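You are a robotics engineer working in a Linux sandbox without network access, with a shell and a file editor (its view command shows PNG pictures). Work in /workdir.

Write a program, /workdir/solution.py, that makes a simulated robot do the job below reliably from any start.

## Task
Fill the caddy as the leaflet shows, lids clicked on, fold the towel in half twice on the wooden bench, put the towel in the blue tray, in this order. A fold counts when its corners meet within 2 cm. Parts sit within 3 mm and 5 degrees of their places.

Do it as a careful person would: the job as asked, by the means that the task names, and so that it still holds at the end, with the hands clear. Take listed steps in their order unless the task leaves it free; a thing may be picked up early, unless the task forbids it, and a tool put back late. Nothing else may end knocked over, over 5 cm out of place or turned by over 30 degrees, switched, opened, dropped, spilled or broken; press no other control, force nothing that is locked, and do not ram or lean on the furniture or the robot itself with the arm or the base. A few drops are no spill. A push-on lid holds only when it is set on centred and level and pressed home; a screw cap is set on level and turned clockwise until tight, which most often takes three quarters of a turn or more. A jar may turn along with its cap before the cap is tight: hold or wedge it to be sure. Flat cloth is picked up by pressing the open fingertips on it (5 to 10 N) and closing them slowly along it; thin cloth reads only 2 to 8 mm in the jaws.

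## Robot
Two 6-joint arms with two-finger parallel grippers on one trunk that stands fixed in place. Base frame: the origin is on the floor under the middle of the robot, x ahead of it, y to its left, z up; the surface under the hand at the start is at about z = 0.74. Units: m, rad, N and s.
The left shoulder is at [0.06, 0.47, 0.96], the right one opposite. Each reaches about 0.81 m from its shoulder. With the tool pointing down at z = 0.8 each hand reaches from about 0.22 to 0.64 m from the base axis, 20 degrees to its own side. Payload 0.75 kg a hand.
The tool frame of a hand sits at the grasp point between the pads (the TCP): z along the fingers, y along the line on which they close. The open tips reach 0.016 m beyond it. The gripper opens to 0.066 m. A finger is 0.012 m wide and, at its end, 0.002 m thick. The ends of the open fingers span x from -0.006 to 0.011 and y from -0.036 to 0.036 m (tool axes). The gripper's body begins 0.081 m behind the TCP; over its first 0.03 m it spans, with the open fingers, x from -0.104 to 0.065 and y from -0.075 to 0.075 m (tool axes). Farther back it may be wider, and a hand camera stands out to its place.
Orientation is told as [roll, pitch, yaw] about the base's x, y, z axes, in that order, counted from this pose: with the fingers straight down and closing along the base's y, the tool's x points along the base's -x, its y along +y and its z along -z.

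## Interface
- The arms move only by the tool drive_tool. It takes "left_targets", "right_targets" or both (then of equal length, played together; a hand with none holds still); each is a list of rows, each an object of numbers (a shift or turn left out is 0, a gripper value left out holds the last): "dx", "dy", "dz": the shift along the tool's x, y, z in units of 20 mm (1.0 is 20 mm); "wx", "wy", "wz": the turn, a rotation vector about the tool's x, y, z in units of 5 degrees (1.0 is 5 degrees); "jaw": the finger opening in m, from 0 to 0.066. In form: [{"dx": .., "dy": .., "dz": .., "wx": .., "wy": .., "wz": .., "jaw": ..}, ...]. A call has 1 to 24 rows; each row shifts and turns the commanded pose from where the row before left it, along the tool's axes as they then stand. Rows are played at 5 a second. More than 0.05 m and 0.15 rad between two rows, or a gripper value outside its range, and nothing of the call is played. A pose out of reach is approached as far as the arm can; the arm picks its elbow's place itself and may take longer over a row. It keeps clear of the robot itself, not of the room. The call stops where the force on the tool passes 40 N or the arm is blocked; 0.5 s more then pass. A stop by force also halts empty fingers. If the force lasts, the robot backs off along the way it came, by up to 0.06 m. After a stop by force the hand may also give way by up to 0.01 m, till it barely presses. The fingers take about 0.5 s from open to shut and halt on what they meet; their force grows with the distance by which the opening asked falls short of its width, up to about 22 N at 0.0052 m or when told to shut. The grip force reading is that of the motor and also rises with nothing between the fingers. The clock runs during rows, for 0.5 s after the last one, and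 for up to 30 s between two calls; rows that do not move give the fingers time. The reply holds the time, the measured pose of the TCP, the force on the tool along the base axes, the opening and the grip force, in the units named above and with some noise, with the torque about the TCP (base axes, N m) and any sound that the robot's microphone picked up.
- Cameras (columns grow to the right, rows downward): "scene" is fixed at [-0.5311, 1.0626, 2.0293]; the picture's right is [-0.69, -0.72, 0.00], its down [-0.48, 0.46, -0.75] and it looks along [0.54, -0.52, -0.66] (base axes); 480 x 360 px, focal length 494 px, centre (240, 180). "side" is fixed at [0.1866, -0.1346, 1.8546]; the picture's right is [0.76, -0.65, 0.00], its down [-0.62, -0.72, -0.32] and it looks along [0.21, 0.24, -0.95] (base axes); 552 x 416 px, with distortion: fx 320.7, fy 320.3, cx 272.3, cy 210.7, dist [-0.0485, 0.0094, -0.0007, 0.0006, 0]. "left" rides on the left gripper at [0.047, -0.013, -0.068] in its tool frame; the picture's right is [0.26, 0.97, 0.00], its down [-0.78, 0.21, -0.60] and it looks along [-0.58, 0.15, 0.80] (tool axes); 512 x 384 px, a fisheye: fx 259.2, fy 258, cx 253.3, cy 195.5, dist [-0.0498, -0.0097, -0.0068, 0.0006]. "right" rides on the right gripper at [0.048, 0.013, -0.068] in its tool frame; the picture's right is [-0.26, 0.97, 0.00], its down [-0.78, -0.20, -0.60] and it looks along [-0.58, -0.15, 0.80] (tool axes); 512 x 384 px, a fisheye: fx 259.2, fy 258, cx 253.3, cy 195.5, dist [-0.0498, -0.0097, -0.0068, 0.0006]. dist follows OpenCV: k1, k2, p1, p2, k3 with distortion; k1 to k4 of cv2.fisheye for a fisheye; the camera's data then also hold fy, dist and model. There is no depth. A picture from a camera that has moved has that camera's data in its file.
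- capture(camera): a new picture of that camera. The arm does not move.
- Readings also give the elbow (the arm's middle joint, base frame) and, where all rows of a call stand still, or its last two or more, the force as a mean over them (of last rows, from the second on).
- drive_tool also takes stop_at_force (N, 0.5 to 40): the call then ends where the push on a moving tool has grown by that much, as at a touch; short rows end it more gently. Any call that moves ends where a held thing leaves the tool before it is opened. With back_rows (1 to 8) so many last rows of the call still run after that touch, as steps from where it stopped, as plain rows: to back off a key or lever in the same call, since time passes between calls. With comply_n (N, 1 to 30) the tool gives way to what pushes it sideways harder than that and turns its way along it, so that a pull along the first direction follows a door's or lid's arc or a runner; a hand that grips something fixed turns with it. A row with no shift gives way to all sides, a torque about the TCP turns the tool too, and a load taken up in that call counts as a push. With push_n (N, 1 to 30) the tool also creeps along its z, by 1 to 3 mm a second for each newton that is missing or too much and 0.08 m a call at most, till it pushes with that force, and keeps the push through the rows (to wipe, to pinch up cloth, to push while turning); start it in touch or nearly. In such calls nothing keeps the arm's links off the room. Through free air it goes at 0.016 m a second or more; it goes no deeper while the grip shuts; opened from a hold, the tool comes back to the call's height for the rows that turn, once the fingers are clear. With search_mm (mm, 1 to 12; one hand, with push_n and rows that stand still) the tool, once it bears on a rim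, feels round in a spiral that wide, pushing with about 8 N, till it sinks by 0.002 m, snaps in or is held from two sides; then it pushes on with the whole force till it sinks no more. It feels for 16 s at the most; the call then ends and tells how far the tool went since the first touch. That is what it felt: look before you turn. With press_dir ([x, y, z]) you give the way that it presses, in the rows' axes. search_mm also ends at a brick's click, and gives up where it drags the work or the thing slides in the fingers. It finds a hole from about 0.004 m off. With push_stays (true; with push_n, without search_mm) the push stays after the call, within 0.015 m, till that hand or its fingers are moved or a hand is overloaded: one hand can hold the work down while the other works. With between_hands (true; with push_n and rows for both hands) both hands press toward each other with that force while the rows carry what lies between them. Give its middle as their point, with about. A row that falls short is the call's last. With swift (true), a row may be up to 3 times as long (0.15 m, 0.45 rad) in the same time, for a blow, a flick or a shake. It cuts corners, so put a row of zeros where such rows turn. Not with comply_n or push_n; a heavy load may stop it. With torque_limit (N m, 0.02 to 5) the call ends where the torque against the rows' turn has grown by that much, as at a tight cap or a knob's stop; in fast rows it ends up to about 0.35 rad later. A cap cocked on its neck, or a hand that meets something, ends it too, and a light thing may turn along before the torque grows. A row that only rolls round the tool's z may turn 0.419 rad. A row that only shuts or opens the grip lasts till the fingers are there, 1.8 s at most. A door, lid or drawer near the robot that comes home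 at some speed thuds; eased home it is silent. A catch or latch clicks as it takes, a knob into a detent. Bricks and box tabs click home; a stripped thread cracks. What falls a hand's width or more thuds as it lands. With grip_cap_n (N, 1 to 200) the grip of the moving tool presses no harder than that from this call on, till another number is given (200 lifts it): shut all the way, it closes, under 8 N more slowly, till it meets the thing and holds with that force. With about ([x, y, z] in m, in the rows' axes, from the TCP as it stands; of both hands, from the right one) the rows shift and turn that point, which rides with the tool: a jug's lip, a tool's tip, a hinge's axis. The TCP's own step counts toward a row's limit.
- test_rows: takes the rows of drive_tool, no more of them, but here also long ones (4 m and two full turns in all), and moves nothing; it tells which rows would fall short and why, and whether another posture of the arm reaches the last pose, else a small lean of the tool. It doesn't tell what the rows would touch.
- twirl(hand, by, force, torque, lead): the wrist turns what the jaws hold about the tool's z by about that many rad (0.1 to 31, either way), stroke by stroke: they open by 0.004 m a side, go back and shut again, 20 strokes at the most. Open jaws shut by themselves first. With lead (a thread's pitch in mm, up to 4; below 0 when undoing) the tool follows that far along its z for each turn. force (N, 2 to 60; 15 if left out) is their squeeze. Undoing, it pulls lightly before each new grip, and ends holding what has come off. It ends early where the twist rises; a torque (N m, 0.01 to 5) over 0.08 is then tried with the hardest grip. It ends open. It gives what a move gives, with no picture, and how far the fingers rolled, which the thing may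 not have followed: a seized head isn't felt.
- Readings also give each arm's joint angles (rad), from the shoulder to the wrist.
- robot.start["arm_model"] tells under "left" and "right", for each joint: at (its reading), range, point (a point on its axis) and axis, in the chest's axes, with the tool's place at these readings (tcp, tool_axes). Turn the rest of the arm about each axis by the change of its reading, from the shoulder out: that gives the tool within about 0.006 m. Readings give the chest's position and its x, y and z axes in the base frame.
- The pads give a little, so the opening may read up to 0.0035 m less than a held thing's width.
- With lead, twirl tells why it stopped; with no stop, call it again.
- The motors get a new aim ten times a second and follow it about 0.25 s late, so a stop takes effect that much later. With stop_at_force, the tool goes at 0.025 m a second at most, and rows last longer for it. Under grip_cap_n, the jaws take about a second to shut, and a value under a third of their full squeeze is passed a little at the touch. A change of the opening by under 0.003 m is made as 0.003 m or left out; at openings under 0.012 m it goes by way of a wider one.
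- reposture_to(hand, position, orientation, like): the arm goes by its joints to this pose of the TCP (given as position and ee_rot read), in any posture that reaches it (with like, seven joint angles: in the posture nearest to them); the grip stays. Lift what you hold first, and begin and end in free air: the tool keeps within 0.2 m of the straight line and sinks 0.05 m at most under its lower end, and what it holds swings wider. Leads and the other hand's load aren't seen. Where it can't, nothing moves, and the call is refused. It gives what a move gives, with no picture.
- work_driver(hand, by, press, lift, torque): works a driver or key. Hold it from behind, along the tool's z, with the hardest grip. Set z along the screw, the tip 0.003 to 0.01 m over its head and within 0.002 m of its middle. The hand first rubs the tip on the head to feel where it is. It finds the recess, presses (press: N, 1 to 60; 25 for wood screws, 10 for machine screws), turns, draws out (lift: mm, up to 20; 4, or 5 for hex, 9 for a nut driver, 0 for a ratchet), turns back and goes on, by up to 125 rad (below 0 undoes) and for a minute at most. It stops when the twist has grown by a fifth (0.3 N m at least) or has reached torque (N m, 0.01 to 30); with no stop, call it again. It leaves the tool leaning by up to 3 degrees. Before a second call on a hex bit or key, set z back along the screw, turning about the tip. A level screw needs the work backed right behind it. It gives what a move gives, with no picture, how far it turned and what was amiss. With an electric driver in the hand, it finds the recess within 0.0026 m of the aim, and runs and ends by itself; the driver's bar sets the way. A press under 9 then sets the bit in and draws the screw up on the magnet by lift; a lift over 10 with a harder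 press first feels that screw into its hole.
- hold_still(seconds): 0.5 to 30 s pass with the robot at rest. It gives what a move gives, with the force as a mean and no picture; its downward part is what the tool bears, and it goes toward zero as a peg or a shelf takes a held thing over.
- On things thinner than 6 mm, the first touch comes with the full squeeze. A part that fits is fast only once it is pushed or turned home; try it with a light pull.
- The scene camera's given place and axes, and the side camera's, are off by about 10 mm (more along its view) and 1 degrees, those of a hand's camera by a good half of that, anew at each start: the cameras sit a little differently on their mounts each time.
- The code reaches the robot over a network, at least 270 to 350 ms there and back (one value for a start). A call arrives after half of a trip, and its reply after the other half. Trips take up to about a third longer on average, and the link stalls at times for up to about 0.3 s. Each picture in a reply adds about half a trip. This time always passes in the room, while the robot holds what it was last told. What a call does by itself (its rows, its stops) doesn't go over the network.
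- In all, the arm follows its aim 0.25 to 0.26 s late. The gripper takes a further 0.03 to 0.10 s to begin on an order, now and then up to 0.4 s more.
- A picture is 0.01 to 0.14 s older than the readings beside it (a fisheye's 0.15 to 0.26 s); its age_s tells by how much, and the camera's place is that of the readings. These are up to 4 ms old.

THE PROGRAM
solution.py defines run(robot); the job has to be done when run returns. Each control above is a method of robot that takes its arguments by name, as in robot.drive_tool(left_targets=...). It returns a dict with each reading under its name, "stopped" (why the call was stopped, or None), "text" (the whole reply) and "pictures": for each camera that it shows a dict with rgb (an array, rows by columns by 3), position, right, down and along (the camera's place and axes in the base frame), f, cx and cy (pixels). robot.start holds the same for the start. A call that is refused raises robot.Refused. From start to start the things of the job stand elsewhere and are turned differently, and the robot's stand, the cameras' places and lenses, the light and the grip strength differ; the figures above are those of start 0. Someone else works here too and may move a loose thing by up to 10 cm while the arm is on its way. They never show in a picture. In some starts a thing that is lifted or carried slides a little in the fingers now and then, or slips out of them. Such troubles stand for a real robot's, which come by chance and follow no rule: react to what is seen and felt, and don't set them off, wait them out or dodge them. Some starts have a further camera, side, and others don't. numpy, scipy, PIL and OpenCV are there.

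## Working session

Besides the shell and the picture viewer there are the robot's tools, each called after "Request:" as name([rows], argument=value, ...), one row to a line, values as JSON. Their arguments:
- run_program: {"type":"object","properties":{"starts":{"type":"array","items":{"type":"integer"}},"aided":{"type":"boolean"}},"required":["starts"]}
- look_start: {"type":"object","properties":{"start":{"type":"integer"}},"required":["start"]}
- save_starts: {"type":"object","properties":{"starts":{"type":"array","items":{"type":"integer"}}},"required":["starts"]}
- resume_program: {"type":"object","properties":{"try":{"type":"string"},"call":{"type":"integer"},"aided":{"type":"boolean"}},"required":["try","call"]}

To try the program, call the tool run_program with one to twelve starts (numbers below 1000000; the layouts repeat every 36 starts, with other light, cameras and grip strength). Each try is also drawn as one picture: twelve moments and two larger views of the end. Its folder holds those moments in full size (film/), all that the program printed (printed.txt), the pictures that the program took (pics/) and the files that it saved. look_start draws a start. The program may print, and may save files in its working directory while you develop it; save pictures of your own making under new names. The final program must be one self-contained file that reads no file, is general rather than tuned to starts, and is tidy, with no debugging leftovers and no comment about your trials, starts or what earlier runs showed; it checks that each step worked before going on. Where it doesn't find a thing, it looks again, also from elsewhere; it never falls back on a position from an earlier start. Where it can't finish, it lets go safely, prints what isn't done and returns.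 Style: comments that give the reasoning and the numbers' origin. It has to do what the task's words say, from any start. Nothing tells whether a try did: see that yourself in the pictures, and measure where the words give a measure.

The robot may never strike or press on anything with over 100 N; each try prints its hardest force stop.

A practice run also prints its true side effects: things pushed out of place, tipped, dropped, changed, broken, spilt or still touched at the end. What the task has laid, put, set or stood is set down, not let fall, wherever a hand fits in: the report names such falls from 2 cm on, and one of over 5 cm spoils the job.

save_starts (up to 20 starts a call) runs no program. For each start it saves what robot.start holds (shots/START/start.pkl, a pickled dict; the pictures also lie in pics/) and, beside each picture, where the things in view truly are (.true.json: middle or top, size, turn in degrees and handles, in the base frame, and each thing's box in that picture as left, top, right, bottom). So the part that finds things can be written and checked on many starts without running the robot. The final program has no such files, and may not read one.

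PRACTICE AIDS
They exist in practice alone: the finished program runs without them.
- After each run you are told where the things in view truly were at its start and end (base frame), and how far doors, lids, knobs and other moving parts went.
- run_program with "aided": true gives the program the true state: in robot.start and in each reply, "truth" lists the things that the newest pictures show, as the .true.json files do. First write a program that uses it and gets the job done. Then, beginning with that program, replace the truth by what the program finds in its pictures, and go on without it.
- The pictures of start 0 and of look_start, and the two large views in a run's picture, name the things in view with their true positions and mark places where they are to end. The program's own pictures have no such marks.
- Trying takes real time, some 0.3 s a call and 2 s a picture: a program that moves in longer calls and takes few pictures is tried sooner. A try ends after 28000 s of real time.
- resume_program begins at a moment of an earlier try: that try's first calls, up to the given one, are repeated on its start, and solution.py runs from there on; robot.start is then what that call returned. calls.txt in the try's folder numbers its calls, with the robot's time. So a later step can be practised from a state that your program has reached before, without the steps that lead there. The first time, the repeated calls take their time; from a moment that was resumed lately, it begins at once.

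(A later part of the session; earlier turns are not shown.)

View /workdir/view/0_scene.png

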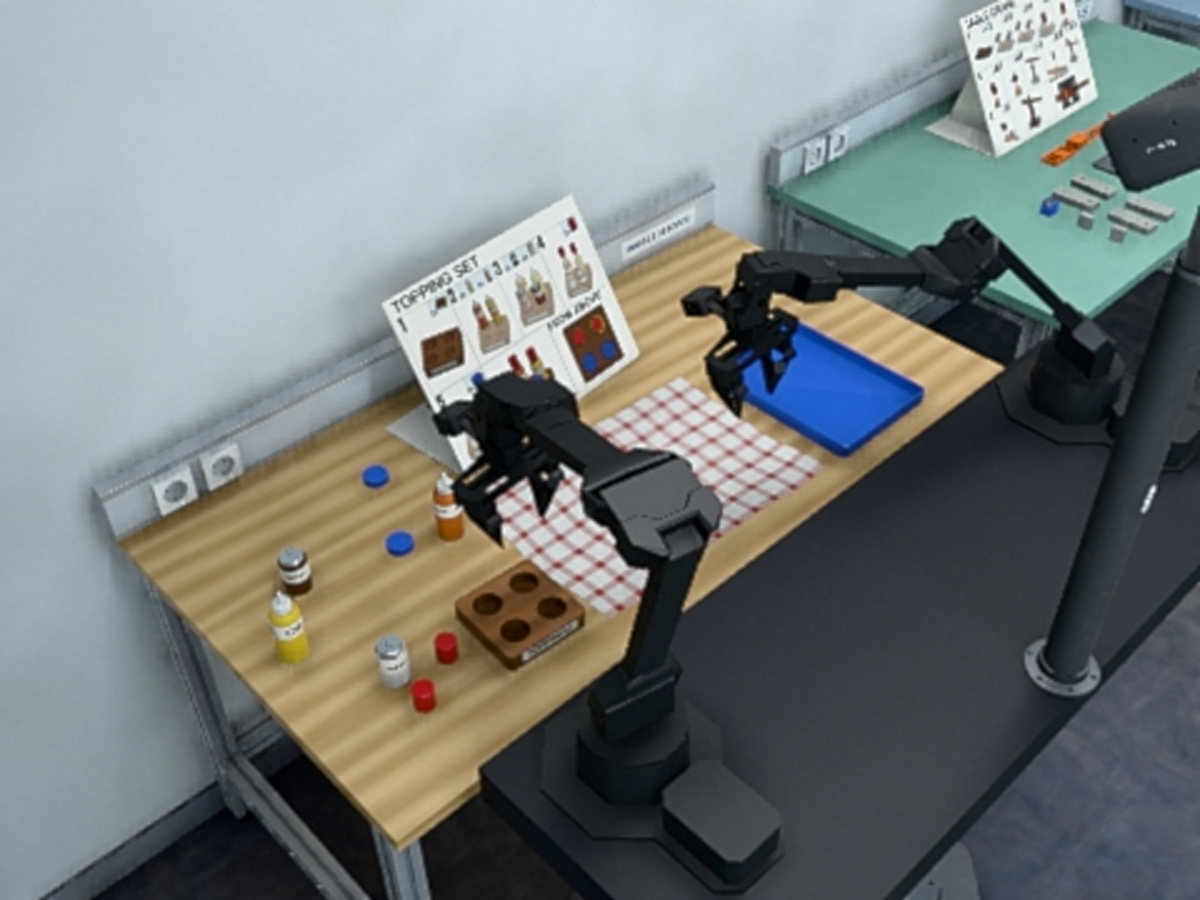

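View /workdir/view/0_side.png

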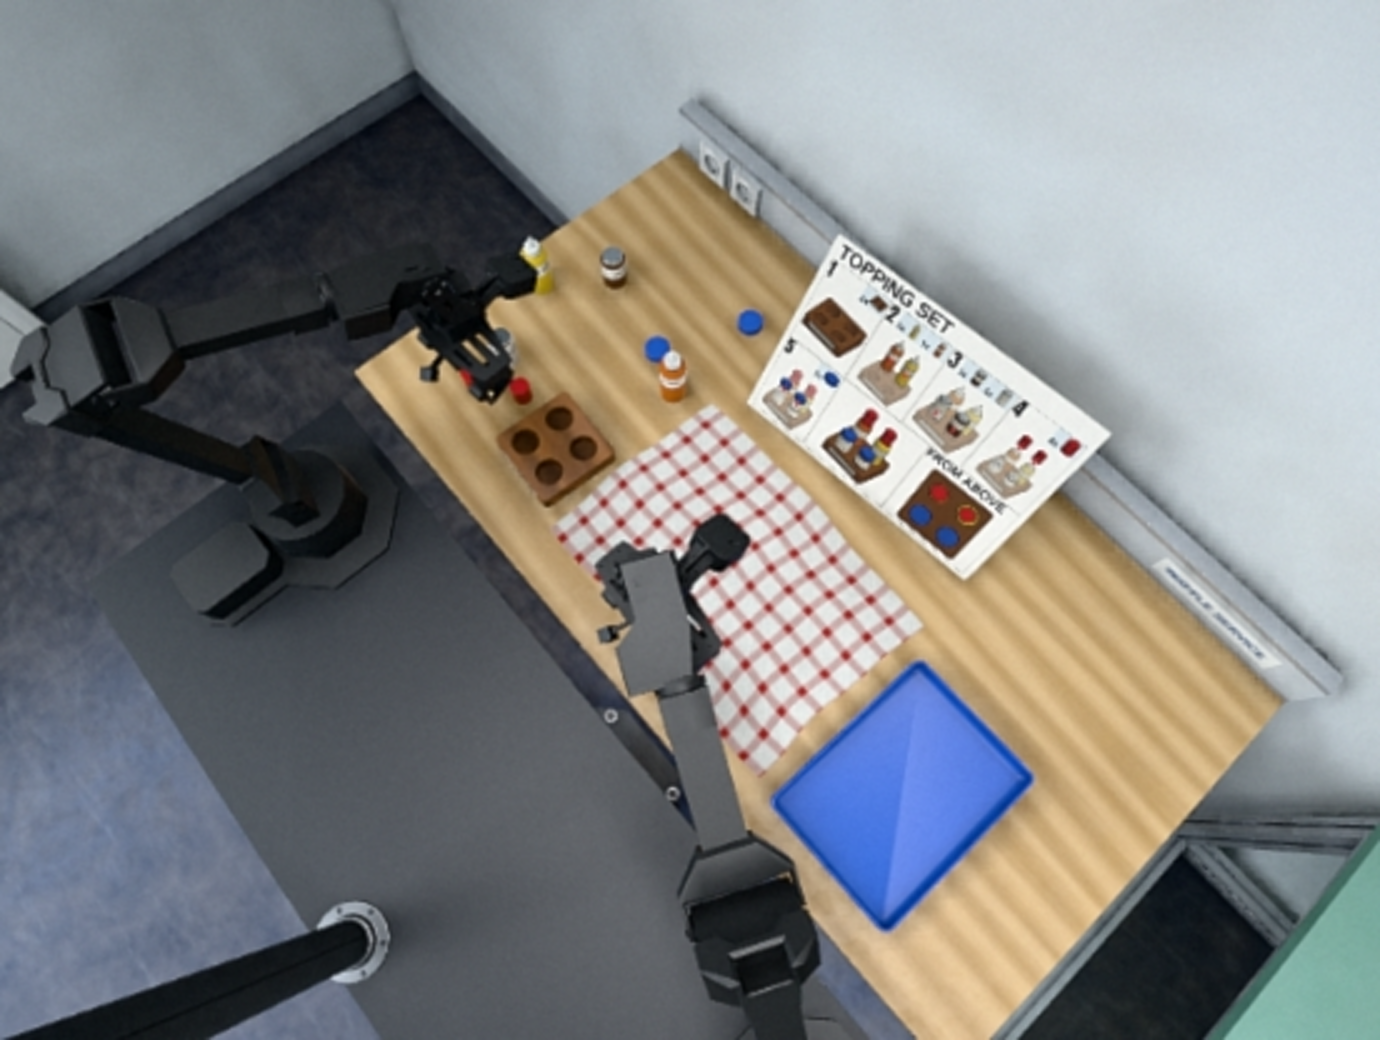

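View /workdir/view/0_left.png

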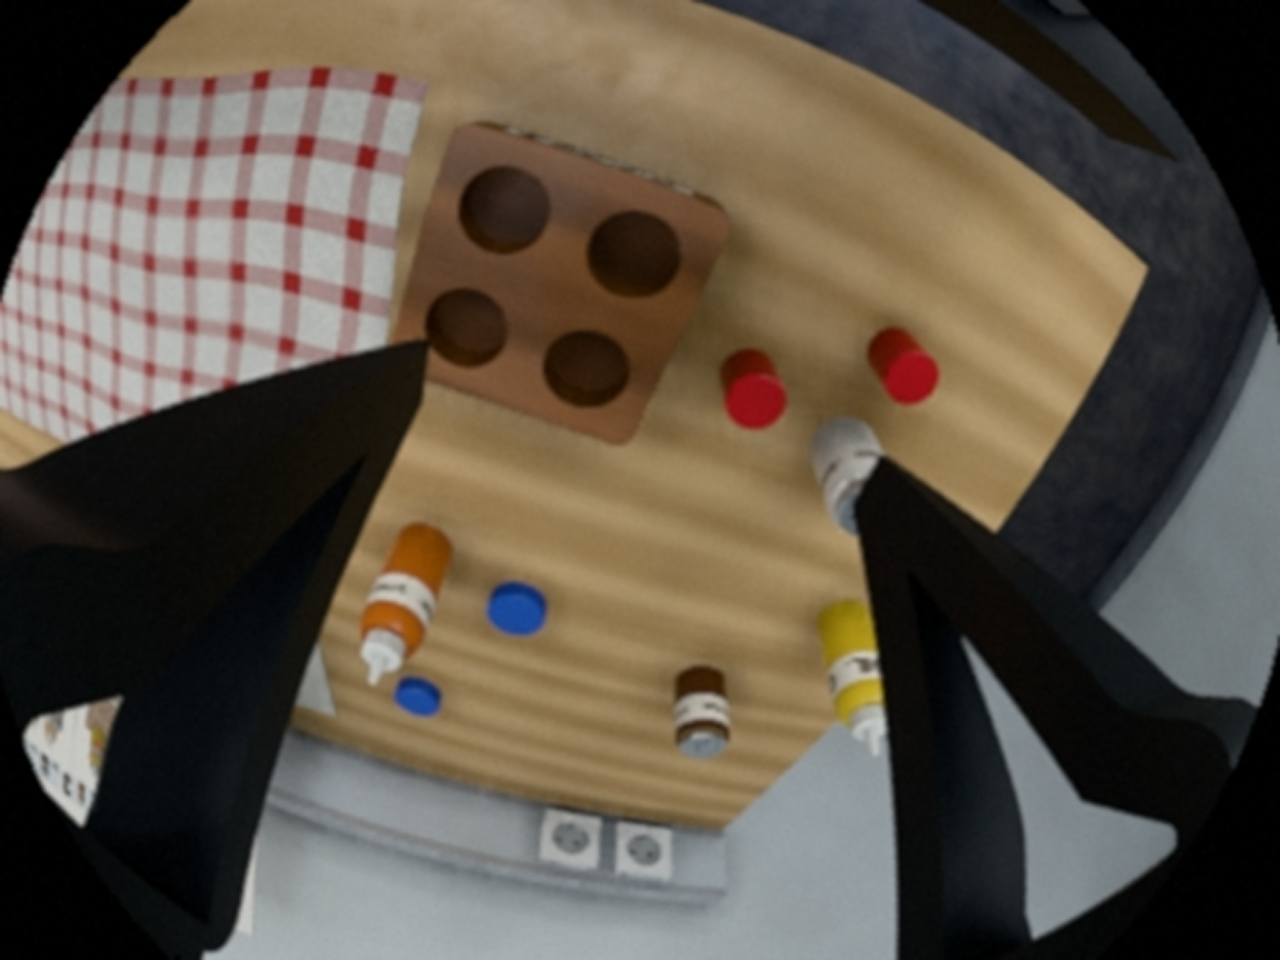

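View /workdir/view/0_right.png

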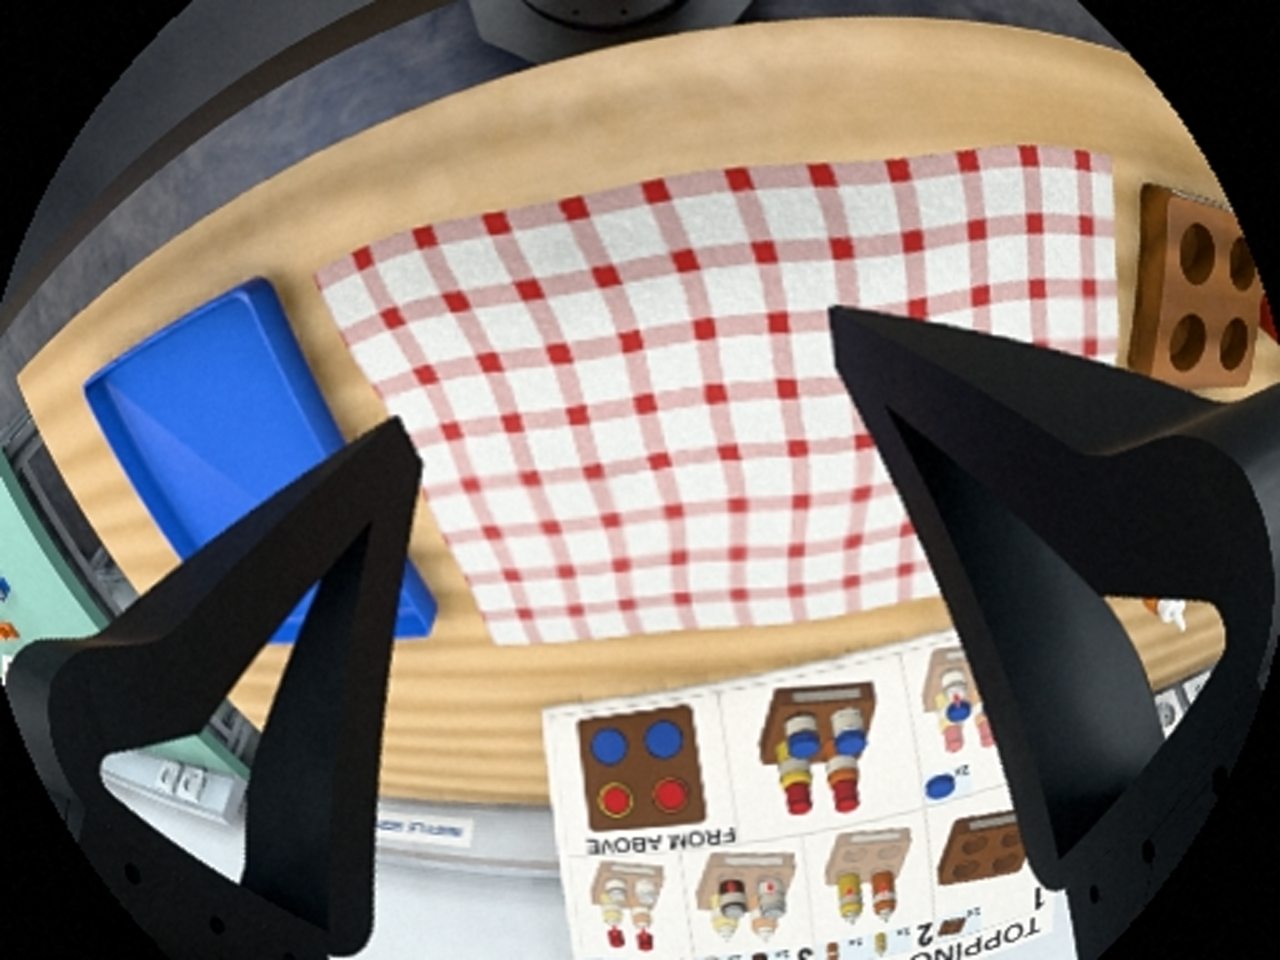

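```bash
cd /workdir; cat > tab.py <<'E'
import json,glob,pickle,numpy as np,os
for s in range(36):
    th={}
    for f in sorted(glob.glob(f'shots/{s}/pics/*.true.json')):
        for t in json.load(open(f))['things']:
            key=(t['name'],tuple(t.get('centre',t.get('top'))))
            th[key]=t
    st=pickle.load(open(f'shots/{s}/start.pkl','rb'))
    print('==',s,list(st['pictures']),st['left_position'],st['right_position'], st['arm_model']['left']['point'][1], st['arm_model']['right']['point'][1],st['chest position'])
    out=[]
    for (n,c),t in sorted(th.items()):
        if n=='towel': out.append(f"towel {t['corners']}")
        elif n in('wooden bench','blue tray','topping caddy'): out.append(f"{n} {c} {t['size']} {t['yaw']}")
        else: out.append(f"{n} {c[:2]}")
    print('  ','; '.join(out))
E
python3 tab.py
```

```text
== 0 ['scene', 'right', 'left', 'side'] [0.3234, 0.4087, 0.9899] [0.2853, 0.0232, 0.9916] [0.06, 0.47, 0.0] [0.06, -0.47, 0.0] [0.0002, 0.0001, 0.9598]
   blue tray (0.415, -0.315, 0.745) [0.206, 0.276] -90.0; blue tray (0.415, -0.315, 0.755) [0.216, 0.286, 0.03] -90.0; bottle lid (0.356, 0.554); bottle lid (0.398, 0.484); cocoa shaker (0.645, 0.557); oil bottle (0.547, 0.628); shaker lid (0.609, 0.406); shaker lid (0.754, 0.345); sugar shaker (0.42, 0.554); syrup bottle (0.579, 0.334); topping caddy (0.378, 0.372, 0.755) [0.132, 0.132, 0.03] -93.0; towel [[0.286, -0.179, 0.741], [0.604, -0.183, 0.741], [0.611, 0.279, 0.741], [0.294, 0.282, 0.743]]; wooden bench (0.56, 0.05, 0.74) [1.28, 0.66] -90.0
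== 1 ['scene', 'right', 'left', 'side'] [0.3682, 0.4464, 0.9916] [0.2852, 0.022, 0.954] [0.06, 0.47, 0.0] [0.06, -0.47, 0.0] [-0.0002, -0.0001, 0.9601]
   blue tray (0.415, -0.315, 0.745) [0.206, 0.276] -90.0; blue tray (0.415, -0.315, 0.755) [0.216, 0.286, 0.03] -90.0; bottle lid (0.525, 0.315); bottle lid (0.649, 0.578); cocoa shaker (0.484, 0.4); oil bottle (0.587, 0.401); shaker lid (0.278, 0.556); shaker lid (0.446, 0.489); sugar shaker (0.555, 0.505); syrup bottle (0.757, 0.385); topping caddy (0.336, 0.405, 0.755) [0.132, 0.132, 0.03] -89.0; towel [[0.286, -0.179, 0.741], [0.604, -0.183, 0.741], [0.611, 0.279, 0.741], [0.294, 0.282, 0.743]]; wooden bench (0.56, 0.05, 0.74) [1.28, 0.66] -90.0
== 2 ['scene', 'right', 'left', 'side'] [0.371, 0.3974, 1.0474] [0.2848, 0.0301, 0.9866] [0.06, 0.47, 0.0] [0.06, -0.47, 0.0] [-0.0001, 0.0, 0.9601]
   blue tray (0.415, -0.315, 0.745) [0.206, 0.276] -90.0; blue tray (0.415, -0.315, 0.755) [0.216, 0.286, 0.03] -90.0; bottle lid (0.324, 0.53); bottle lid (0.424, 0.567); cocoa shaker (0.63, 0.382); oil bottle (0.54, 0.392); shaker lid (0.526, 0.541); shaker lid (0.57, 0.312); sugar shaker (0.693, 0.428); syrup bottle (0.606, 0.498); topping caddy (0.423, 0.366, 0.755) [0.132, 0.132, 0.03] -88.0; towel [[0.286, -0.179, 0.741], [0.604, -0.183, 0.741], [0.611, 0.279, 0.741], [0.294, 0.282, 0.743]]; wooden bench (0.56, 0.05, 0.74) [1.28, 0.66] -90.0
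== 3 ['scene', 'right', 'left', 'side'] [0.3943, 0.4025, 1.0379] [0.35, -0.0082, 0.9532] [0.06, 0.47, 0.0] [0.06, -0.47, 0.0] [-0.0002, -0.0, 0.9601]
   blue tray (0.365, -0.365, 0.745) [0.206, 0.276] -90.0; blue tray (0.365, -0.365, 0.755) [0.216, 0.286, 0.03] -90.0; bottle lid (0.381, 0.471); bottle lid (0.453, 0.456); cocoa shaker (0.486, 0.532); oil bottle (0.569, 0.428); shaker lid (0.383, 0.283); shaker lid (0.645, 0.349); sugar shaker (0.389, 0.399); syrup bottle (0.478, 0.332); topping caddy (0.272, 0.323, 0.755) [0.132, 0.132, 0.03] -91.0; topping set leaflet (0.728, 0.064); towel [[0.236, -0.229, 0.741], [0.554, -0.233, 0.741], [0.561, 0.229, 0.741], [0.244, 0.232, 0.743]]; wooden bench (0.51, 0.0, 0.74) [1.28, 0.66] -90.0
== 4 ['scene', 'right', 'left', 'side'] [0.3546, 0.4334, 1.0669] [0.2837, 0.0362, 0.9533] [0.06, 0.47, 0.0] [0.06, -0.47, 0.0] [-0.0, 0.0001, 0.9599]
   blue tray (0.415, -0.315, 0.745) [0.206, 0.276] -90.0; blue tray (0.415, -0.315, 0.755) [0.216, 0.286, 0.03] -90.0; bottle lid (0.438, 0.406); bottle lid (0.62, 0.515); cocoa shaker (0.753, 0.49); oil bottle (0.344, 0.547); shaker lid (0.526, 0.317); shaker lid (0.595, 0.349); sugar shaker (0.419, 0.569); syrup bottle (0.538, 0.469); topping caddy (0.308, 0.408, 0.755) [0.132, 0.132, 0.03] -85.0; towel [[0.551, -0.188, 0.741], [0.579, 0.273, 0.741], [0.262, 0.29, 0.743], [0.234, -0.171, 0.741]]; wooden bench (0.56, 0.05, 0.74) [1.28, 0.66] -90.0
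== 5 ['scene', 'right', 'left', 'side'] [0.3225, 0.4771, 1.0566] [0.2842, 0.0352, 0.9802] [0.06, 0.47, 0.0] [0.06, -0.47, 0.0] [-0.0001, 0.0, 0.96]
   blue tray (0.415, -0.315, 0.745) [0.206, 0.276] -90.0; blue tray (0.415, -0.315, 0.755) [0.216, 0.286, 0.03] -90.0; bottle lid (0.447, 0.574); bottle lid (0.656, 0.53); cocoa shaker (0.341, 0.502); oil bottle (0.639, 0.44); shaker lid (0.504, 0.312); shaker lid (0.553, 0.389); sugar shaker (0.671, 0.339); syrup bottle (0.797, 0.372); topping caddy (0.326, 0.36, 0.755) [0.132, 0.132, 0.03] -92.0; towel [[0.55, -0.186, 0.741], [0.565, 0.275, 0.741], [0.248, 0.284, 0.743], [0.232, -0.177, 0.741]]; wooden bench (0.56, 0.05, 0.74) [1.28, 0.66] -90.0
== 6 ['scene', 'right', 'left', 'side'] [0.2895, 0.4023, 1.074] [0.2855, 0.0184, 0.9537] [0.06, 0.47, 0.0] [0.06, -0.47, 0.0] [-0.0001, -0.0001, 0.96]
   blue tray (0.415, -0.315, 0.745) [0.206, 0.276] -90.0; blue tray (0.415, -0.315, 0.755) [0.216, 0.286, 0.03] -90.0; bottle lid (0.442, 0.341); bottle lid (0.468, 0.402); cocoa shaker (0.462, 0.465); oil bottle (0.773, 0.398); shaker lid (0.526, 0.35); shaker lid (0.64, 0.475); sugar shaker (0.636, 0.378); syrup bottle (0.439, 0.573); topping caddy (0.337, 0.37, 0.755) [0.132, 0.132, 0.03] -92.0; towel [[0.286, -0.179, 0.741], [0.604, -0.183, 0.741], [0.611, 0.279, 0.741], [0.294, 0.282, 0.743]]; wooden bench (0.56, 0.05, 0.74) [1.28, 0.66] -90.0
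== 7 ['scene', 'right', 'left', 'side'] [0.3914, 0.441, 1.1121] [0.2869, 0.0031, 1.004] [0.06, 0.47, 0.0] [0.06, -0.47, 0.0] [-0.0, -0.0, 0.9601]
   blue tray (0.465, -0.365, 0.745) [0.206, 0.276] -90.0; bottle lid (0.517, 0.3); bottle lid (0.556, 0.364); cocoa shaker (0.533, 0.55); oil bottle (0.442, 0.468); shaker lid (0.601, 0.284); shaker lid (0.609, 0.561); sugar shaker (0.619, 0.446); syrup bottle (0.695, 0.237); topping caddy (0.368, 0.35, 0.755) [0.132, 0.132, 0.03] -89.0; towel [[0.365, -0.24, 0.741], [0.682, -0.246, 0.741], [0.692, 0.216, 0.741], [0.375, 0.221, 0.743]]; wooden bench (0.61, 0.0, 0.74) [1.28, 0.66] -90.0
== 8 ['scene', 'right', 'left', 'side'] [0.4526, 0.3906, 0.9849] [0.2876, -0.0038, 1.0324] [0.06, 0.47, 0.0] [0.06, -0.47, 0.0] [0.0, -0.0001, 0.9601]
   blue tray (0.415, -0.415, 0.745) [0.206, 0.276] -90.0; bottle lid (0.54, 0.428); bottle lid (0.579, 0.365); cocoa shaker (0.67, 0.264); oil bottle (0.354, 0.463); shaker lid (0.526, 0.294); shaker lid (0.598, 0.258); sugar shaker (0.677, 0.442); syrup bottle (0.457, 0.288); topping caddy (0.323, 0.341, 0.755) [0.132, 0.132, 0.03] -92.0; towel [[0.281, -0.292, 0.741], [0.599, -0.289, 0.741], [0.596, 0.173, 0.741], [0.279, 0.17, 0.743]]; wooden bench (0.56, -0.05, 0.74) [1.28, 0.66] -90.0
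== 9 ['scene', 'right', 'left', 'side'] [0.2904, 0.3832, 1.0761] [0.3505, 0.0077, 0.953] [0.06, 0.47, 0.0] [0.06, -0.47, 0.0] [-0.0002, -0.0, 0.9602]
   blue tray (0.415, -0.315, 0.745) [0.206, 0.276] -90.0; blue tray (0.415, -0.315, 0.755) [0.216, 0.286, 0.03] -90.0; bottle lid (0.38, 0.505); bottle lid (0.509, 0.447); cocoa shaker (0.56, 0.347); oil bottle (0.756, 0.324); shaker lid (0.573, 0.502); shaker lid (0.669, 0.417); sugar shaker (0.663, 0.493); syrup bottle (0.649, 0.343); topping caddy (0.35, 0.377, 0.755) [0.132, 0.132, 0.03] -94.0; topping set leaflet (0.74, 0.025); towel [[0.262, -0.191, 0.741], [0.579, -0.173, 0.741], [0.556, 0.288, 0.741], [0.239, 0.27, 0.743]]; wooden bench (0.56, 0.05, 0.74) [1.28, 0.66] -90.0
== 10 ['scene', 'right', 'left', 'side'] [0.352, 0.4802, 1.0719] [0.2841, 0.0383, 0.9532] [0.06, 0.47, 0.0] [0.06, -0.47, 0.0] [-0.0, -0.0001, 0.96]
   blue tray (0.415, -0.315, 0.745) [0.206, 0.276] -90.0; blue tray (0.415, -0.315, 0.755) [0.216, 0.286, 0.03] -90.0; bottle lid (0.424, 0.561); bottle lid (0.462, 0.433); cocoa shaker (0.289, 0.494); oil bottle (0.527, 0.478); shaker lid (0.522, 0.362); shaker lid (0.623, 0.373); sugar shaker (0.756, 0.357); syrup bottle (0.623, 0.553); topping caddy (0.344, 0.381, 0.755) [0.132, 0.132, 0.03] -89.0; towel [[0.582, -0.192, 0.741], [0.602, 0.269, 0.741], [0.286, 0.282, 0.743], [0.265, -0.18, 0.741]]; wooden bench (0.56, 0.05, 0.74) [1.28, 0.66] -90.0
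== 11 ['scene', 'right', 'left', 'side'] [0.3129, 0.4836, 1.0398] [0.2855, 0.0177, 0.9533] [0.06, 0.47, 0.0] [0.06, -0.47, 0.0] [0.0002, 0.0001, 0.9599]
   blue tray (0.415, -0.315, 0.745) [0.206, 0.276] -90.0; blue tray (0.415, -0.315, 0.755) [0.216, 0.286, 0.03] -90.0; bottle lid (0.357, 0.581); bottle lid (0.458, 0.346); cocoa shaker (0.62, 0.339); oil bottle (0.457, 0.571); shaker lid (0.52, 0.402); shaker lid (0.547, 0.507); sugar shaker (0.752, 0.38); syrup bottle (0.571, 0.603); topping caddy (0.332, 0.395, 0.755) [0.132, 0.132, 0.03] -107.0; towel [[0.271, -0.181, 0.741], [0.588, -0.165, 0.741], [0.567, 0.296, 0.741], [0.251, 0.281, 0.743]]; wooden bench (0.56, 0.05, 0.74) [1.28, 0.66] -90.0
== 12 ['scene', 'right', 'left', 'side'] [0.3634, 0.4488, 0.99] [0.3507, 0.003, 0.9533] [0.06, 0.47, 0.0] [0.06, -0.47, 0.0] [-0.0, 0.0002, 0.9601]
   blue tray (0.415, -0.315, 0.745) [0.206, 0.276] -90.0; blue tray (0.415, -0.315, 0.755) [0.216, 0.286, 0.03] -90.0; bottle lid (0.553, 0.531); bottle lid (0.645, 0.511); cocoa shaker (0.659, 0.399); oil bottle (0.586, 0.399); shaker lid (0.453, 0.484); shaker lid (0.475, 0.349); sugar shaker (0.578, 0.47); syrup bottle (0.433, 0.57); topping caddy (0.33, 0.365, 0.755) [0.132, 0.132, 0.03] -96.0; topping set leaflet (0.765, 0.039); towel [[0.605, -0.195, 0.741], [0.625, 0.266, 0.741], [0.309, 0.279, 0.743], [0.288, -0.183, 0.741]]; wooden bench (0.56, 0.05, 0.74) [1.28, 0.66] -90.0
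== 13 ['scene', 'right', 'left', 'side'] [0.3892, 0.4196, 0.981] [0.3497, 0.0191, 0.9527] [0.06, 0.47, 0.0] [0.06, -0.47, 0.0] [0.0001, -0.0, 0.96]
   blue tray (0.415, -0.365, 0.745) [0.206, 0.276] -90.0; blue tray (0.415, -0.365, 0.755) [0.216, 0.286, 0.03] -90.0; bottle lid (0.525, 0.276); bottle lid (0.592, 0.504); cocoa shaker (0.443, 0.445); oil bottle (0.536, 0.333); shaker lid (0.416, 0.518); shaker lid (0.75, 0.415); sugar shaker (0.644, 0.312); syrup bottle (0.556, 0.423); topping caddy (0.33, 0.331, 0.755) [0.132, 0.132, 0.03] -93.0; topping set leaflet (0.775, 0.047); towel [[0.286, -0.229, 0.741], [0.604, -0.233, 0.741], [0.611, 0.229, 0.741], [0.294, 0.232, 0.743]]; wooden bench (0.56, 0.0, 0.74) [1.28, 0.66] -90.0
== 14 ['scene', 'right', 'left', 'side'] [0.3694, 0.3584, 1.079] [0.2834, -0.0531, 1.0466] [0.06, 0.47, 0.0] [0.06, -0.47, 0.0] [0.0, -0.0, 0.9599]
   blue tray (0.465, -0.365, 0.745) [0.206, 0.276] -90.0; bottle lid (0.621, 0.542); bottle lid (0.678, 0.386); cocoa shaker (0.592, 0.276); oil bottle (0.76, 0.368); shaker lid (0.503, 0.364); shaker lid (0.578, 0.36); sugar shaker (0.554, 0.474); syrup bottle (0.469, 0.53); topping caddy (0.382, 0.345, 0.755) [0.132, 0.132, 0.03] -90.0; towel [[0.362, -0.243, 0.741], [0.679, -0.235, 0.741], [0.67, 0.226, 0.741], [0.353, 0.218, 0.743]]; wooden bench (0.61, 0.0, 0.74) [1.28, 0.66] -90.0
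== 15 ['scene', 'right', 'left', 'side'] [0.3824, 0.412, 1.1082] [0.2857, 0.0301, 1.0058] [0.06, 0.47, 0.0] [0.06, -0.47, 0.0] [0.0001, -0.0002, 0.96]
   blue tray (0.415, -0.315, 0.745) [0.206, 0.276] -90.0; bottle lid (0.438, 0.326); bottle lid (0.448, 0.445); cocoa shaker (0.658, 0.51); oil bottle (0.606, 0.315); shaker lid (0.521, 0.328); shaker lid (0.573, 0.466); sugar shaker (0.412, 0.591); syrup bottle (0.672, 0.39); topping caddy (0.325, 0.448, 0.755) [0.132, 0.132, 0.03] -98.0; towel [[0.286, -0.179, 0.741], [0.604, -0.183, 0.741], [0.611, 0.279, 0.741], [0.294, 0.282, 0.743]]; wooden bench (0.56, 0.05, 0.74) [1.28, 0.66] -90.0
== 16 ['scene', 'right', 'left', 'side'] [0.3861, 0.4538, 1.0024] [0.3498, -0.0283, 0.9541] [0.06, 0.47, 0.0] [0.06, -0.47, 0.0] [0.0, 0.0, 0.9597]
   blue tray (0.465, -0.365, 0.745) [0.206, 0.276] -90.0; blue tray (0.465, -0.365, 0.755) [0.216, 0.286, 0.03] -90.0; bottle lid (0.348, 0.501); bottle lid (0.618, 0.34); cocoa shaker (0.546, 0.349); oil bottle (0.717, 0.369); shaker lid (0.636, 0.431); shaker lid (0.699, 0.28); sugar shaker (0.703, 0.517); syrup bottle (0.595, 0.538); topping caddy (0.395, 0.37, 0.755) [0.132, 0.132, 0.03] -77.0; towel [[0.318, -0.223, 0.741], [0.635, -0.225, 0.741], [0.641, 0.236, 0.741], [0.324, 0.239, 0.743]]; wooden bench (0.61, 0.0, 0.74) [1.28, 0.66] -90.0
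== 17 ['scene', 'right', 'left', 'side'] [0.4019, 0.3639, 0.9895] [0.3503, -0.0105, 0.9534] [0.06, 0.47, 0.0] [0.06, -0.47, 0.0] [0.0, 0.0, 0.9599]
   blue tray (0.465, -0.365, 0.745) [0.206, 0.276] -90.0; blue tray (0.465, -0.365, 0.755) [0.216, 0.286, 0.03] -90.0; bottle lid (0.439, 0.496); bottle lid (0.701, 0.42); cocoa shaker (0.497, 0.338); oil bottle (0.589, 0.557); shaker lid (0.627, 0.463); shaker lid (0.684, 0.34); sugar shaker (0.513, 0.429); syrup bottle (0.605, 0.284); topping caddy (0.373, 0.384, 0.755) [0.132, 0.132, 0.03] -82.0; towel [[0.361, -0.241, 0.741], [0.678, -0.233, 0.741], [0.669, 0.228, 0.741], [0.352, 0.221, 0.743]]; wooden bench (0.61, 0.0, 0.74) [1.28, 0.66] -90.0
== 18 ['scene', 'right', 'left', 'side'] [0.3266, 0.32, 1.0789] [0.3502, -0.0185, 0.9534] [0.06, 0.47, 0.0] [0.06, -0.47, 0.0] [0.0001, -0.0002, 0.96]
   blue tray (0.465, -0.365, 0.745) [0.206, 0.276] -90.0; blue tray (0.465, -0.365, 0.755) [0.216, 0.286, 0.03] -90.0; bottle lid (0.651, 0.255); bottle lid (0.749, 0.311); cocoa shaker (0.504, 0.49); oil bottle (0.637, 0.365); shaker lid (0.359, 0.503); shaker lid (0.563, 0.359); sugar shaker (0.791, 0.429); syrup bottle (0.592, 0.48); topping caddy (0.435, 0.334, 0.755) [0.132, 0.132, 0.03] -86.0; towel [[0.309, -0.215, 0.741], [0.626, -0.213, 0.741], [0.625, 0.249, 0.741], [0.308, 0.246, 0.743]]; wooden bench (0.61, 0.0, 0.74) [1.28, 0.66] -90.0
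== 19 ['scene', 'right', 'left', 'side'] [0.3531, 0.458, 1.0072] [0.3504, 0.0048, 0.9537] [0.06, 0.47, 0.0] [0.06, -0.47, 0.0] [0.0001, -0.0, 0.9599]
   blue tray (0.415, -0.315, 0.745) [0.206, 0.276] -90.0; blue tray (0.415, -0.315, 0.755) [0.216, 0.286, 0.03] -90.0; bottle lid (0.595, 0.446); bottle lid (0.662, 0.441); cocoa shaker (0.486, 0.392); oil bottle (0.757, 0.494); shaker lid (0.301, 0.545); shaker lid (0.516, 0.494); sugar shaker (0.678, 0.307); syrup bottle (0.61, 0.355); topping caddy (0.329, 0.375, 0.755) [0.132, 0.132, 0.03] -96.0; topping set leaflet (0.773, 0.015); towel [[0.35, -0.186, 0.741], [0.666, -0.159, 0.741], [0.629, 0.301, 0.741], [0.313, 0.274, 0.743]]; wooden bench (0.56, 0.05, 0.74) [1.28, 0.66] -90.0
== 20 ['scene', 'right', 'left', 'side'] [0.3436, 0.4043, 1.0191] [0.2835, 0.0386, 0.9535] [0.06, 0.47, 0.0] [0.06, -0.47, 0.0] [0.0001, -0.0001, 0.96]
   blue tray (0.415, -0.315, 0.745) [0.206, 0.276] -90.0; blue tray (0.415, -0.315, 0.755) [0.216, 0.286, 0.03] -90.0; bottle lid (0.327, 0.472); bottle lid (0.683, 0.373); cocoa shaker (0.474, 0.574); oil bottle (0.535, 0.418); shaker lid (0.566, 0.345); shaker lid (0.639, 0.529); sugar shaker (0.457, 0.418); syrup bottle (0.711, 0.476); topping caddy (0.31, 0.367, 0.755) [0.132, 0.132, 0.03] -93.0; towel [[0.587, -0.193, 0.741], [0.607, 0.268, 0.741], [0.291, 0.281, 0.743], [0.27, -0.181, 0.741]]; wooden bench (0.56, 0.05, 0.74) [1.28, 0.66] -90.0
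== 21 ['scene', 'right', 'left', 'side'] [0.3269, 0.4732, 0.9944] [0.2824, 0.0484, 0.9526] [0.06, 0.47, 0.0] [0.06, -0.47, 0.0] [0.0, -0.0002, 0.9601]
   blue tray (0.415, -0.315, 0.745) [0.206, 0.276] -90.0; blue tray (0.415, -0.315, 0.755) [0.216, 0.286, 0.03] -90.0; bottle lid (0.281, 0.536); bottle lid (0.44, 0.465); cocoa shaker (0.403, 0.569); oil bottle (0.64, 0.46); shaker lid (0.443, 0.333); shaker lid (0.735, 0.344); sugar shaker (0.55, 0.467); syrup bottle (0.544, 0.368); topping caddy (0.328, 0.406, 0.755) [0.132, 0.132, 0.03] -91.0; towel [[0.286, -0.179, 0.741], [0.604, -0.183, 0.741], [0.611, 0.279, 0.741], [0.294, 0.282, 0.743]]; wooden bench (0.56, 0.05, 0.74) [1.28, 0.66] -90.0
== 22 ['scene', 'right', 'left', 'side'] [0.366, 0.4307, 0.9852] [0.2854, 0.0223, 0.9535] [0.06, 0.47, 0.0] [0.06, -0.47, 0.0] [-0.0, 0.0, 0.9599]
   blue tray (0.465, -0.365, 0.745) [0.206, 0.276] -90.0; bottle lid (0.5, 0.282); bottle lid (0.664, 0.438); cocoa shaker (0.591, 0.566); oil bottle (0.533, 0.416); shaker lid (0.329, 0.489); shaker lid (0.436, 0.478); sugar shaker (0.674, 0.29); syrup bottle (0.577, 0.313); topping caddy (0.393, 0.335, 0.755) [0.132, 0.132, 0.03] -90.0; towel [[0.688, -0.239, 0.741], [0.717, 0.22, 0.741], [0.401, 0.239, 0.743], [0.371, -0.221, 0.741]]; wooden bench (0.61, 0.0, 0.74) [1.28, 0.66] -90.0
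== 23 ['scene', 'right', 'left', 'side'] [0.4032, 0.4193, 0.9838] [0.2853, 0.0254, 0.9535] [0.06, 0.47, 0.0] [0.06, -0.47, 0.0] [0.0001, -0.0001, 0.96]
   blue tray (0.415, -0.315, 0.745) [0.206, 0.276] -90.0; blue tray (0.415, -0.315, 0.755) [0.216, 0.286, 0.03] -90.0; bottle lid (0.361, 0.568); bottle lid (0.615, 0.453); cocoa shaker (0.68, 0.481); oil bottle (0.544, 0.429); shaker lid (0.422, 0.59); shaker lid (0.645, 0.374); sugar shaker (0.476, 0.516); syrup bottle (0.501, 0.315); topping caddy (0.337, 0.391, 0.755) [0.132, 0.132, 0.03] -115.0; towel [[0.622, -0.179, 0.741], [0.642, 0.281, 0.741], [0.327, 0.295, 0.743], [0.305, -0.166, 0.741]]; wooden bench (0.56, 0.05, 0.74) [1.28, 0.66] -90.0
== 24 ['scene', 'right', 'left', 'side'] [0.3842, 0.4334, 1.0664] [0.2873, -0.0031, 1.0431] [0.06, 0.47, 0.0] [0.06, -0.47, 0.0] [-0.0, 0.0, 0.9599]
   blue tray (0.415, -0.315, 0.745) [0.206, 0.276] -90.0; bottle lid (0.53, 0.427); bottle lid (0.703, 0.409); cocoa shaker (0.598, 0.421); oil bottle (0.551, 0.331); shaker lid (0.622, 0.587); shaker lid (0.678, 0.307); sugar shaker (0.69, 0.475); syrup bottle (0.412, 0.57); topping caddy (0.322, 0.382, 0.755) [0.132, 0.132, 0.03] -76.0; towel [[0.286, -0.179, 0.741], [0.604, -0.183, 0.741], [0.611, 0.279, 0.741], [0.294, 0.282, 0.743]]; wooden bench (0.56, 0.05, 0.74) [1.28, 0.66] -90.0
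== 25 ['scene', 'right', 'left', 'side'] [0.32, 0.418, 1.0443] [0.2819, 0.0474, 0.9527] [0.06, 0.47, 0.0] [0.06, -0.47, 0.0] [0.0001, 0.0, 0.9602]
   blue tray (0.415, -0.315, 0.745) [0.206, 0.276] -90.0; blue tray (0.415, -0.315, 0.755) [0.216, 0.286, 0.03] -90.0; bottle lid (0.473, 0.363); bottle lid (0.564, 0.576); cocoa shaker (0.34, 0.549); oil bottle (0.589, 0.397); shaker lid (0.493, 0.545); shaker lid (0.667, 0.552); sugar shaker (0.635, 0.474); syrup bottle (0.743, 0.449); topping caddy (0.358, 0.368, 0.755) [0.132, 0.132, 0.03] -86.0; towel [[0.619, -0.17, 0.741], [0.64, 0.291, 0.741], [0.325, 0.298, 0.754], [0.303, -0.157, 0.741]]; wooden bench (0.56, 0.05, 0.74) [1.28, 0.66] -90.0
== 26 ['scene', 'right', 'left', 'side'] [0.4515, 0.394, 1.0441] [0.3498, -0.0255, 0.9541] [0.06, 0.47, 0.0] [0.06, -0.47, 0.0] [-0.0, -0.0, 0.9598]
   blue tray (0.415, -0.315, 0.745) [0.206, 0.276] -90.0; blue tray (0.415, -0.315, 0.755) [0.216, 0.286, 0.03] -90.0; bottle lid (0.444, 0.627); bottle lid (0.506, 0.32); cocoa shaker (0.722, 0.312); oil bottle (0.483, 0.385); shaker lid (0.359, 0.54); shaker lid (0.604, 0.439); sugar shaker (0.732, 0.539); syrup bottle (0.441, 0.527); topping caddy (0.359, 0.385, 0.755) [0.132, 0.132, 0.03] -91.0; topping set leaflet (0.766, 0.013); towel [[0.286, -0.179, 0.741], [0.604, -0.183, 0.741], [0.611, 0.279, 0.741], [0.294, 0.282, 0.743]]; wooden bench (0.56, 0.05, 0.74) [1.28, 0.66] -90.0
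== 27 ['scene', 'right', 'left', 'side'] [0.3357, 0.392, 0.9893] [0.351, -0.0104, 0.995] [0.06, 0.47, 0.0] [0.06, -0.47, 0.0] [0.0001, -0.0001, 0.9601]
   blue tray (0.365, -0.365, 0.745) [0.206, 0.276] -90.0; blue tray (0.365, -0.365, 0.755) [0.216, 0.286, 0.03] -90.0; bottle lid (0.546, 0.45); bottle lid (0.733, 0.297); cocoa shaker (0.612, 0.525); oil bottle (0.294, 0.467); shaker lid (0.398, 0.367); shaker lid (0.56, 0.326); sugar shaker (0.663, 0.256); syrup bottle (0.676, 0.338); topping caddy (0.274, 0.355, 0.755) [0.132, 0.132, 0.03] -92.0; topping set leaflet (0.709, -0.003); towel [[0.601, -0.223, 0.741], [0.617, 0.237, 0.747], [0.302, 0.248, 0.743], [0.285, -0.212, 0.741]]; wooden bench (0.51, 0.0, 0.74) [1.28, 0.66] -90.0
== 28 ['scene', 'right', 'left', 'side'] [0.3644, 0.3308, 1.0684] [0.3481, -0.0427, 0.9542] [0.06, 0.47, 0.0] [0.06, -0.47, 0.0] [0.0, -0.0, 0.96]
   blue tray (0.465, -0.365, 0.745) [0.206, 0.276] -90.0; blue tray (0.465, -0.365, 0.755) [0.216, 0.286, 0.03] -90.0; bottle lid (0.477, 0.36); bottle lid (0.622, 0.272); cocoa shaker (0.64, 0.339); oil bottle (0.572, 0.386); shaker lid (0.518, 0.478); shaker lid (0.778, 0.401); sugar shaker (0.606, 0.456); syrup bottle (0.467, 0.575); topping caddy (0.358, 0.353, 0.755) [0.132, 0.132, 0.03] -87.0; towel [[0.314, -0.236, 0.741], [0.631, -0.217, 0.741], [0.606, 0.243, 0.741], [0.289, 0.224, 0.743]]; wooden bench (0.61, 0.0, 0.74) [1.28, 0.66] -90.0
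== 29 ['scene', 'right', 'left', 'side'] [0.3218, 0.3445, 1.0859] [0.3501, -0.0185, 0.9536] [0.06, 0.47, 0.0] [0.06, -0.47, 0.0] [0.0001, -0.0001, 0.96]
   blue tray (0.465, -0.365, 0.745) [0.206, 0.276] -90.0; blue tray (0.465, -0.365, 0.755) [0.216, 0.286, 0.03] -90.0; bottle lid (0.601, 0.413); bottle lid (0.63, 0.324); cocoa shaker (0.495, 0.287); oil bottle (0.543, 0.476); shaker lid (0.429, 0.537); shaker lid (0.702, 0.366); sugar shaker (0.536, 0.375); syrup bottle (0.748, 0.291); topping caddy (0.384, 0.378, 0.755) [0.132, 0.132, 0.03] -91.0; towel [[0.368, -0.243, 0.741], [0.685, -0.243, 0.741], [0.688, 0.218, 0.741], [0.371, 0.219, 0.743]]; wooden bench (0.61, 0.0, 0.74) [1.28, 0.66] -90.0
== 30 ['scene', 'right', 'left', 'side'] [0.2869, 0.3565, 1.0665] [0.2847, 0.0305, 0.9782] [0.06, 0.47, 0.0] [0.06, -0.47, 0.0] [0.0, -0.0, 0.9601]
   blue tray (0.415, -0.315, 0.745) [0.206, 0.276] -90.0; blue tray (0.415, -0.315, 0.755) [0.216, 0.286, 0.03] -90.0; bottle lid (0.524, 0.43); bottle lid (0.617, 0.438); cocoa shaker (0.744, 0.36); oil bottle (0.389, 0.575); shaker lid (0.682, 0.288); shaker lid (0.705, 0.45); sugar shaker (0.624, 0.617); syrup bottle (0.573, 0.321); topping caddy (0.368, 0.389, 0.755) [0.132, 0.132, 0.03] -124.0; towel [[0.271, -0.176, 0.741], [0.588, -0.174, 0.741], [0.587, 0.287, 0.741], [0.27, 0.285, 0.743]]; wooden bench (0.56, 0.05, 0.74) [1.28, 0.66] -90.0
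== 31 ['scene', 'right', 'left', 'side'] [0.3414, 0.3816, 0.983] [0.2858, 0.0256, 0.9534] [0.06, 0.47, 0.0] [0.06, -0.47, 0.0] [-0.0001, 0.0001, 0.9599]
   blue tray (0.365, -0.315, 0.745) [0.206, 0.276] -90.0; blue tray (0.365, -0.315, 0.755) [0.216, 0.286, 0.03] -90.0; bottle lid (0.298, 0.492); bottle lid (0.586, 0.448); cocoa shaker (0.564, 0.316); oil bottle (0.377, 0.464); shaker lid (0.439, 0.352); shaker lid (0.449, 0.566); sugar shaker (0.473, 0.466); syrup bottle (0.584, 0.521); topping caddy (0.263, 0.376, 0.755) [0.132, 0.132, 0.03] -95.0; towel [[0.224, -0.187, 0.741], [0.542, -0.189, 0.741], [0.547, 0.272, 0.741], [0.23, 0.275, 0.743]]; wooden bench (0.51, 0.05, 0.74) [1.28, 0.66] -90.0
== 32 ['scene', 'right', 'left', 'side'] [0.2878, 0.3897, 1.0869] [0.3502, 0.012, 0.953] [0.06, 0.47, 0.0] [0.06, -0.47, 0.0] [0.0002, 0.0003, 0.96]
   blue tray (0.415, -0.315, 0.745) [0.206, 0.276] -90.0; blue tray (0.415, -0.315, 0.755) [0.216, 0.286, 0.03] -90.0; bottle lid (0.359, 0.524); bottle lid (0.584, 0.611); cocoa shaker (0.673, 0.308); oil bottle (0.513, 0.332); shaker lid (0.42, 0.377); shaker lid (0.594, 0.398); sugar shaker (0.475, 0.464); syrup bottle (0.446, 0.565); topping caddy (0.311, 0.373, 0.755) [0.132, 0.132, 0.03] -95.0; topping set leaflet (0.784, 0.045); towel [[0.286, -0.179, 0.741], [0.604, -0.183, 0.741], [0.611, 0.279, 0.741], [0.294, 0.282, 0.743]]; wooden bench (0.56, 0.05, 0.74) [1.28, 0.66] -90.0
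== 33 ['scene', 'right', 'left', 'side'] [0.3403, 0.4746, 1.0328] [0.3501, 0.0096, 0.9532] [0.06, 0.47, 0.0] [0.06, -0.47, 0.0] [-0.0001, 0.0, 0.9598]
   blue tray (0.415, -0.315, 0.745) [0.206, 0.276] -90.0; blue tray (0.415, -0.315, 0.755) [0.216, 0.286, 0.03] -90.0; bottle lid (0.523, 0.576); bottle lid (0.609, 0.415); cocoa shaker (0.586, 0.347); oil bottle (0.448, 0.441); shaker lid (0.46, 0.333); shaker lid (0.594, 0.483); sugar shaker (0.362, 0.579); syrup bottle (0.746, 0.447); topping caddy (0.328, 0.375, 0.755) [0.132, 0.132, 0.03] -96.0; topping set leaflet (0.769, 0.012); towel [[0.557, -0.184, 0.741], [0.576, 0.278, 0.741], [0.259, 0.289, 0.743], [0.239, -0.172, 0.741]]; wooden bench (0.56, 0.05, 0.74) [1.28, 0.66] -90.0
== 34 ['scene', 'right', 'left', 'side'] [0.3708, 0.3671, 1.0313] [0.3488, -0.0376, 0.9549] [0.06, 0.47, 0.0] [0.06, -0.47, 0.0] [-0.0002, 0.0, 0.96]
   blue tray (0.465, -0.365, 0.745) [0.206, 0.276] -90.0; blue tray (0.465, -0.365, 0.755) [0.216, 0.286, 0.03] -90.0; bottle lid (0.552, 0.496); bottle lid (0.656, 0.453); cocoa shaker (0.64, 0.266); oil bottle (0.538, 0.354); shaker lid (0.558, 0.268); shaker lid (0.731, 0.332); sugar shaker (0.375, 0.506); syrup bottle (0.476, 0.505); topping caddy (0.395, 0.346, 0.755) [0.132, 0.132, 0.03] 76.0; towel [[0.336, -0.229, 0.741], [0.654, -0.233, 0.741], [0.661, 0.229, 0.741], [0.344, 0.232, 0.743]]; wooden bench (0.61, 0.0, 0.74) [1.28, 0.66] -90.0
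== 35 ['scene', 'right', 'left', 'side'] [0.3738, 0.4054, 1.0846] [0.3504, 0.0108, 0.9525] [0.06, 0.47, 0.0] [0.06, -0.47, 0.0] [0.0001, -0.0, 0.96]
   blue tray (0.415, -0.315, 0.745) [0.206, 0.276] -90.0; blue tray (0.415, -0.315, 0.755) [0.216, 0.286, 0.03] -90.0; bottle lid (0.29, 0.5); bottle lid (0.592, 0.434); cocoa shaker (0.533, 0.518); oil bottle (0.496, 0.374); shaker lid (0.597, 0.356); shaker lid (0.685, 0.356); sugar shaker (0.621, 0.594); syrup bottle (0.434, 0.493); topping caddy (0.377, 0.371, 0.755) [0.132, 0.132, 0.03] -88.0; topping set leaflet (0.75, 0.077); towel [[0.286, -0.179, 0.741], [0.604, -0.183, 0.741], [0.611, 0.279, 0.741], [0.294, 0.282, 0.743]]; wooden bench (0.56, 0.05, 0.74) [1.28, 0.66] -90.0
```

```bash
cd /workdir; python3 -c "
import cv2,numpy as np,os
for c in ['scene','side']:
  for k in range(3):
    ims=[]
    for s in range(k*12,k*12+12):
        p=f'shots/{s}/pics/000_{c}.png'
        im=cv2.imread(p) if os.path.exists(p) else np.zeros((360,480,3),np.uint8)
        im=cv2.resize(im,(480,360)); cv2.putText(im,str(s),(5,25),0,0.9,(0,0,255),2); ims.append(im)
    cv2.imwrite(f'view/all_{c}_{k}.png',np.vstack([np.hstack(ims[i*4:i*4+4]) for i in range(3)]))
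"
```

```text
(no output)
```

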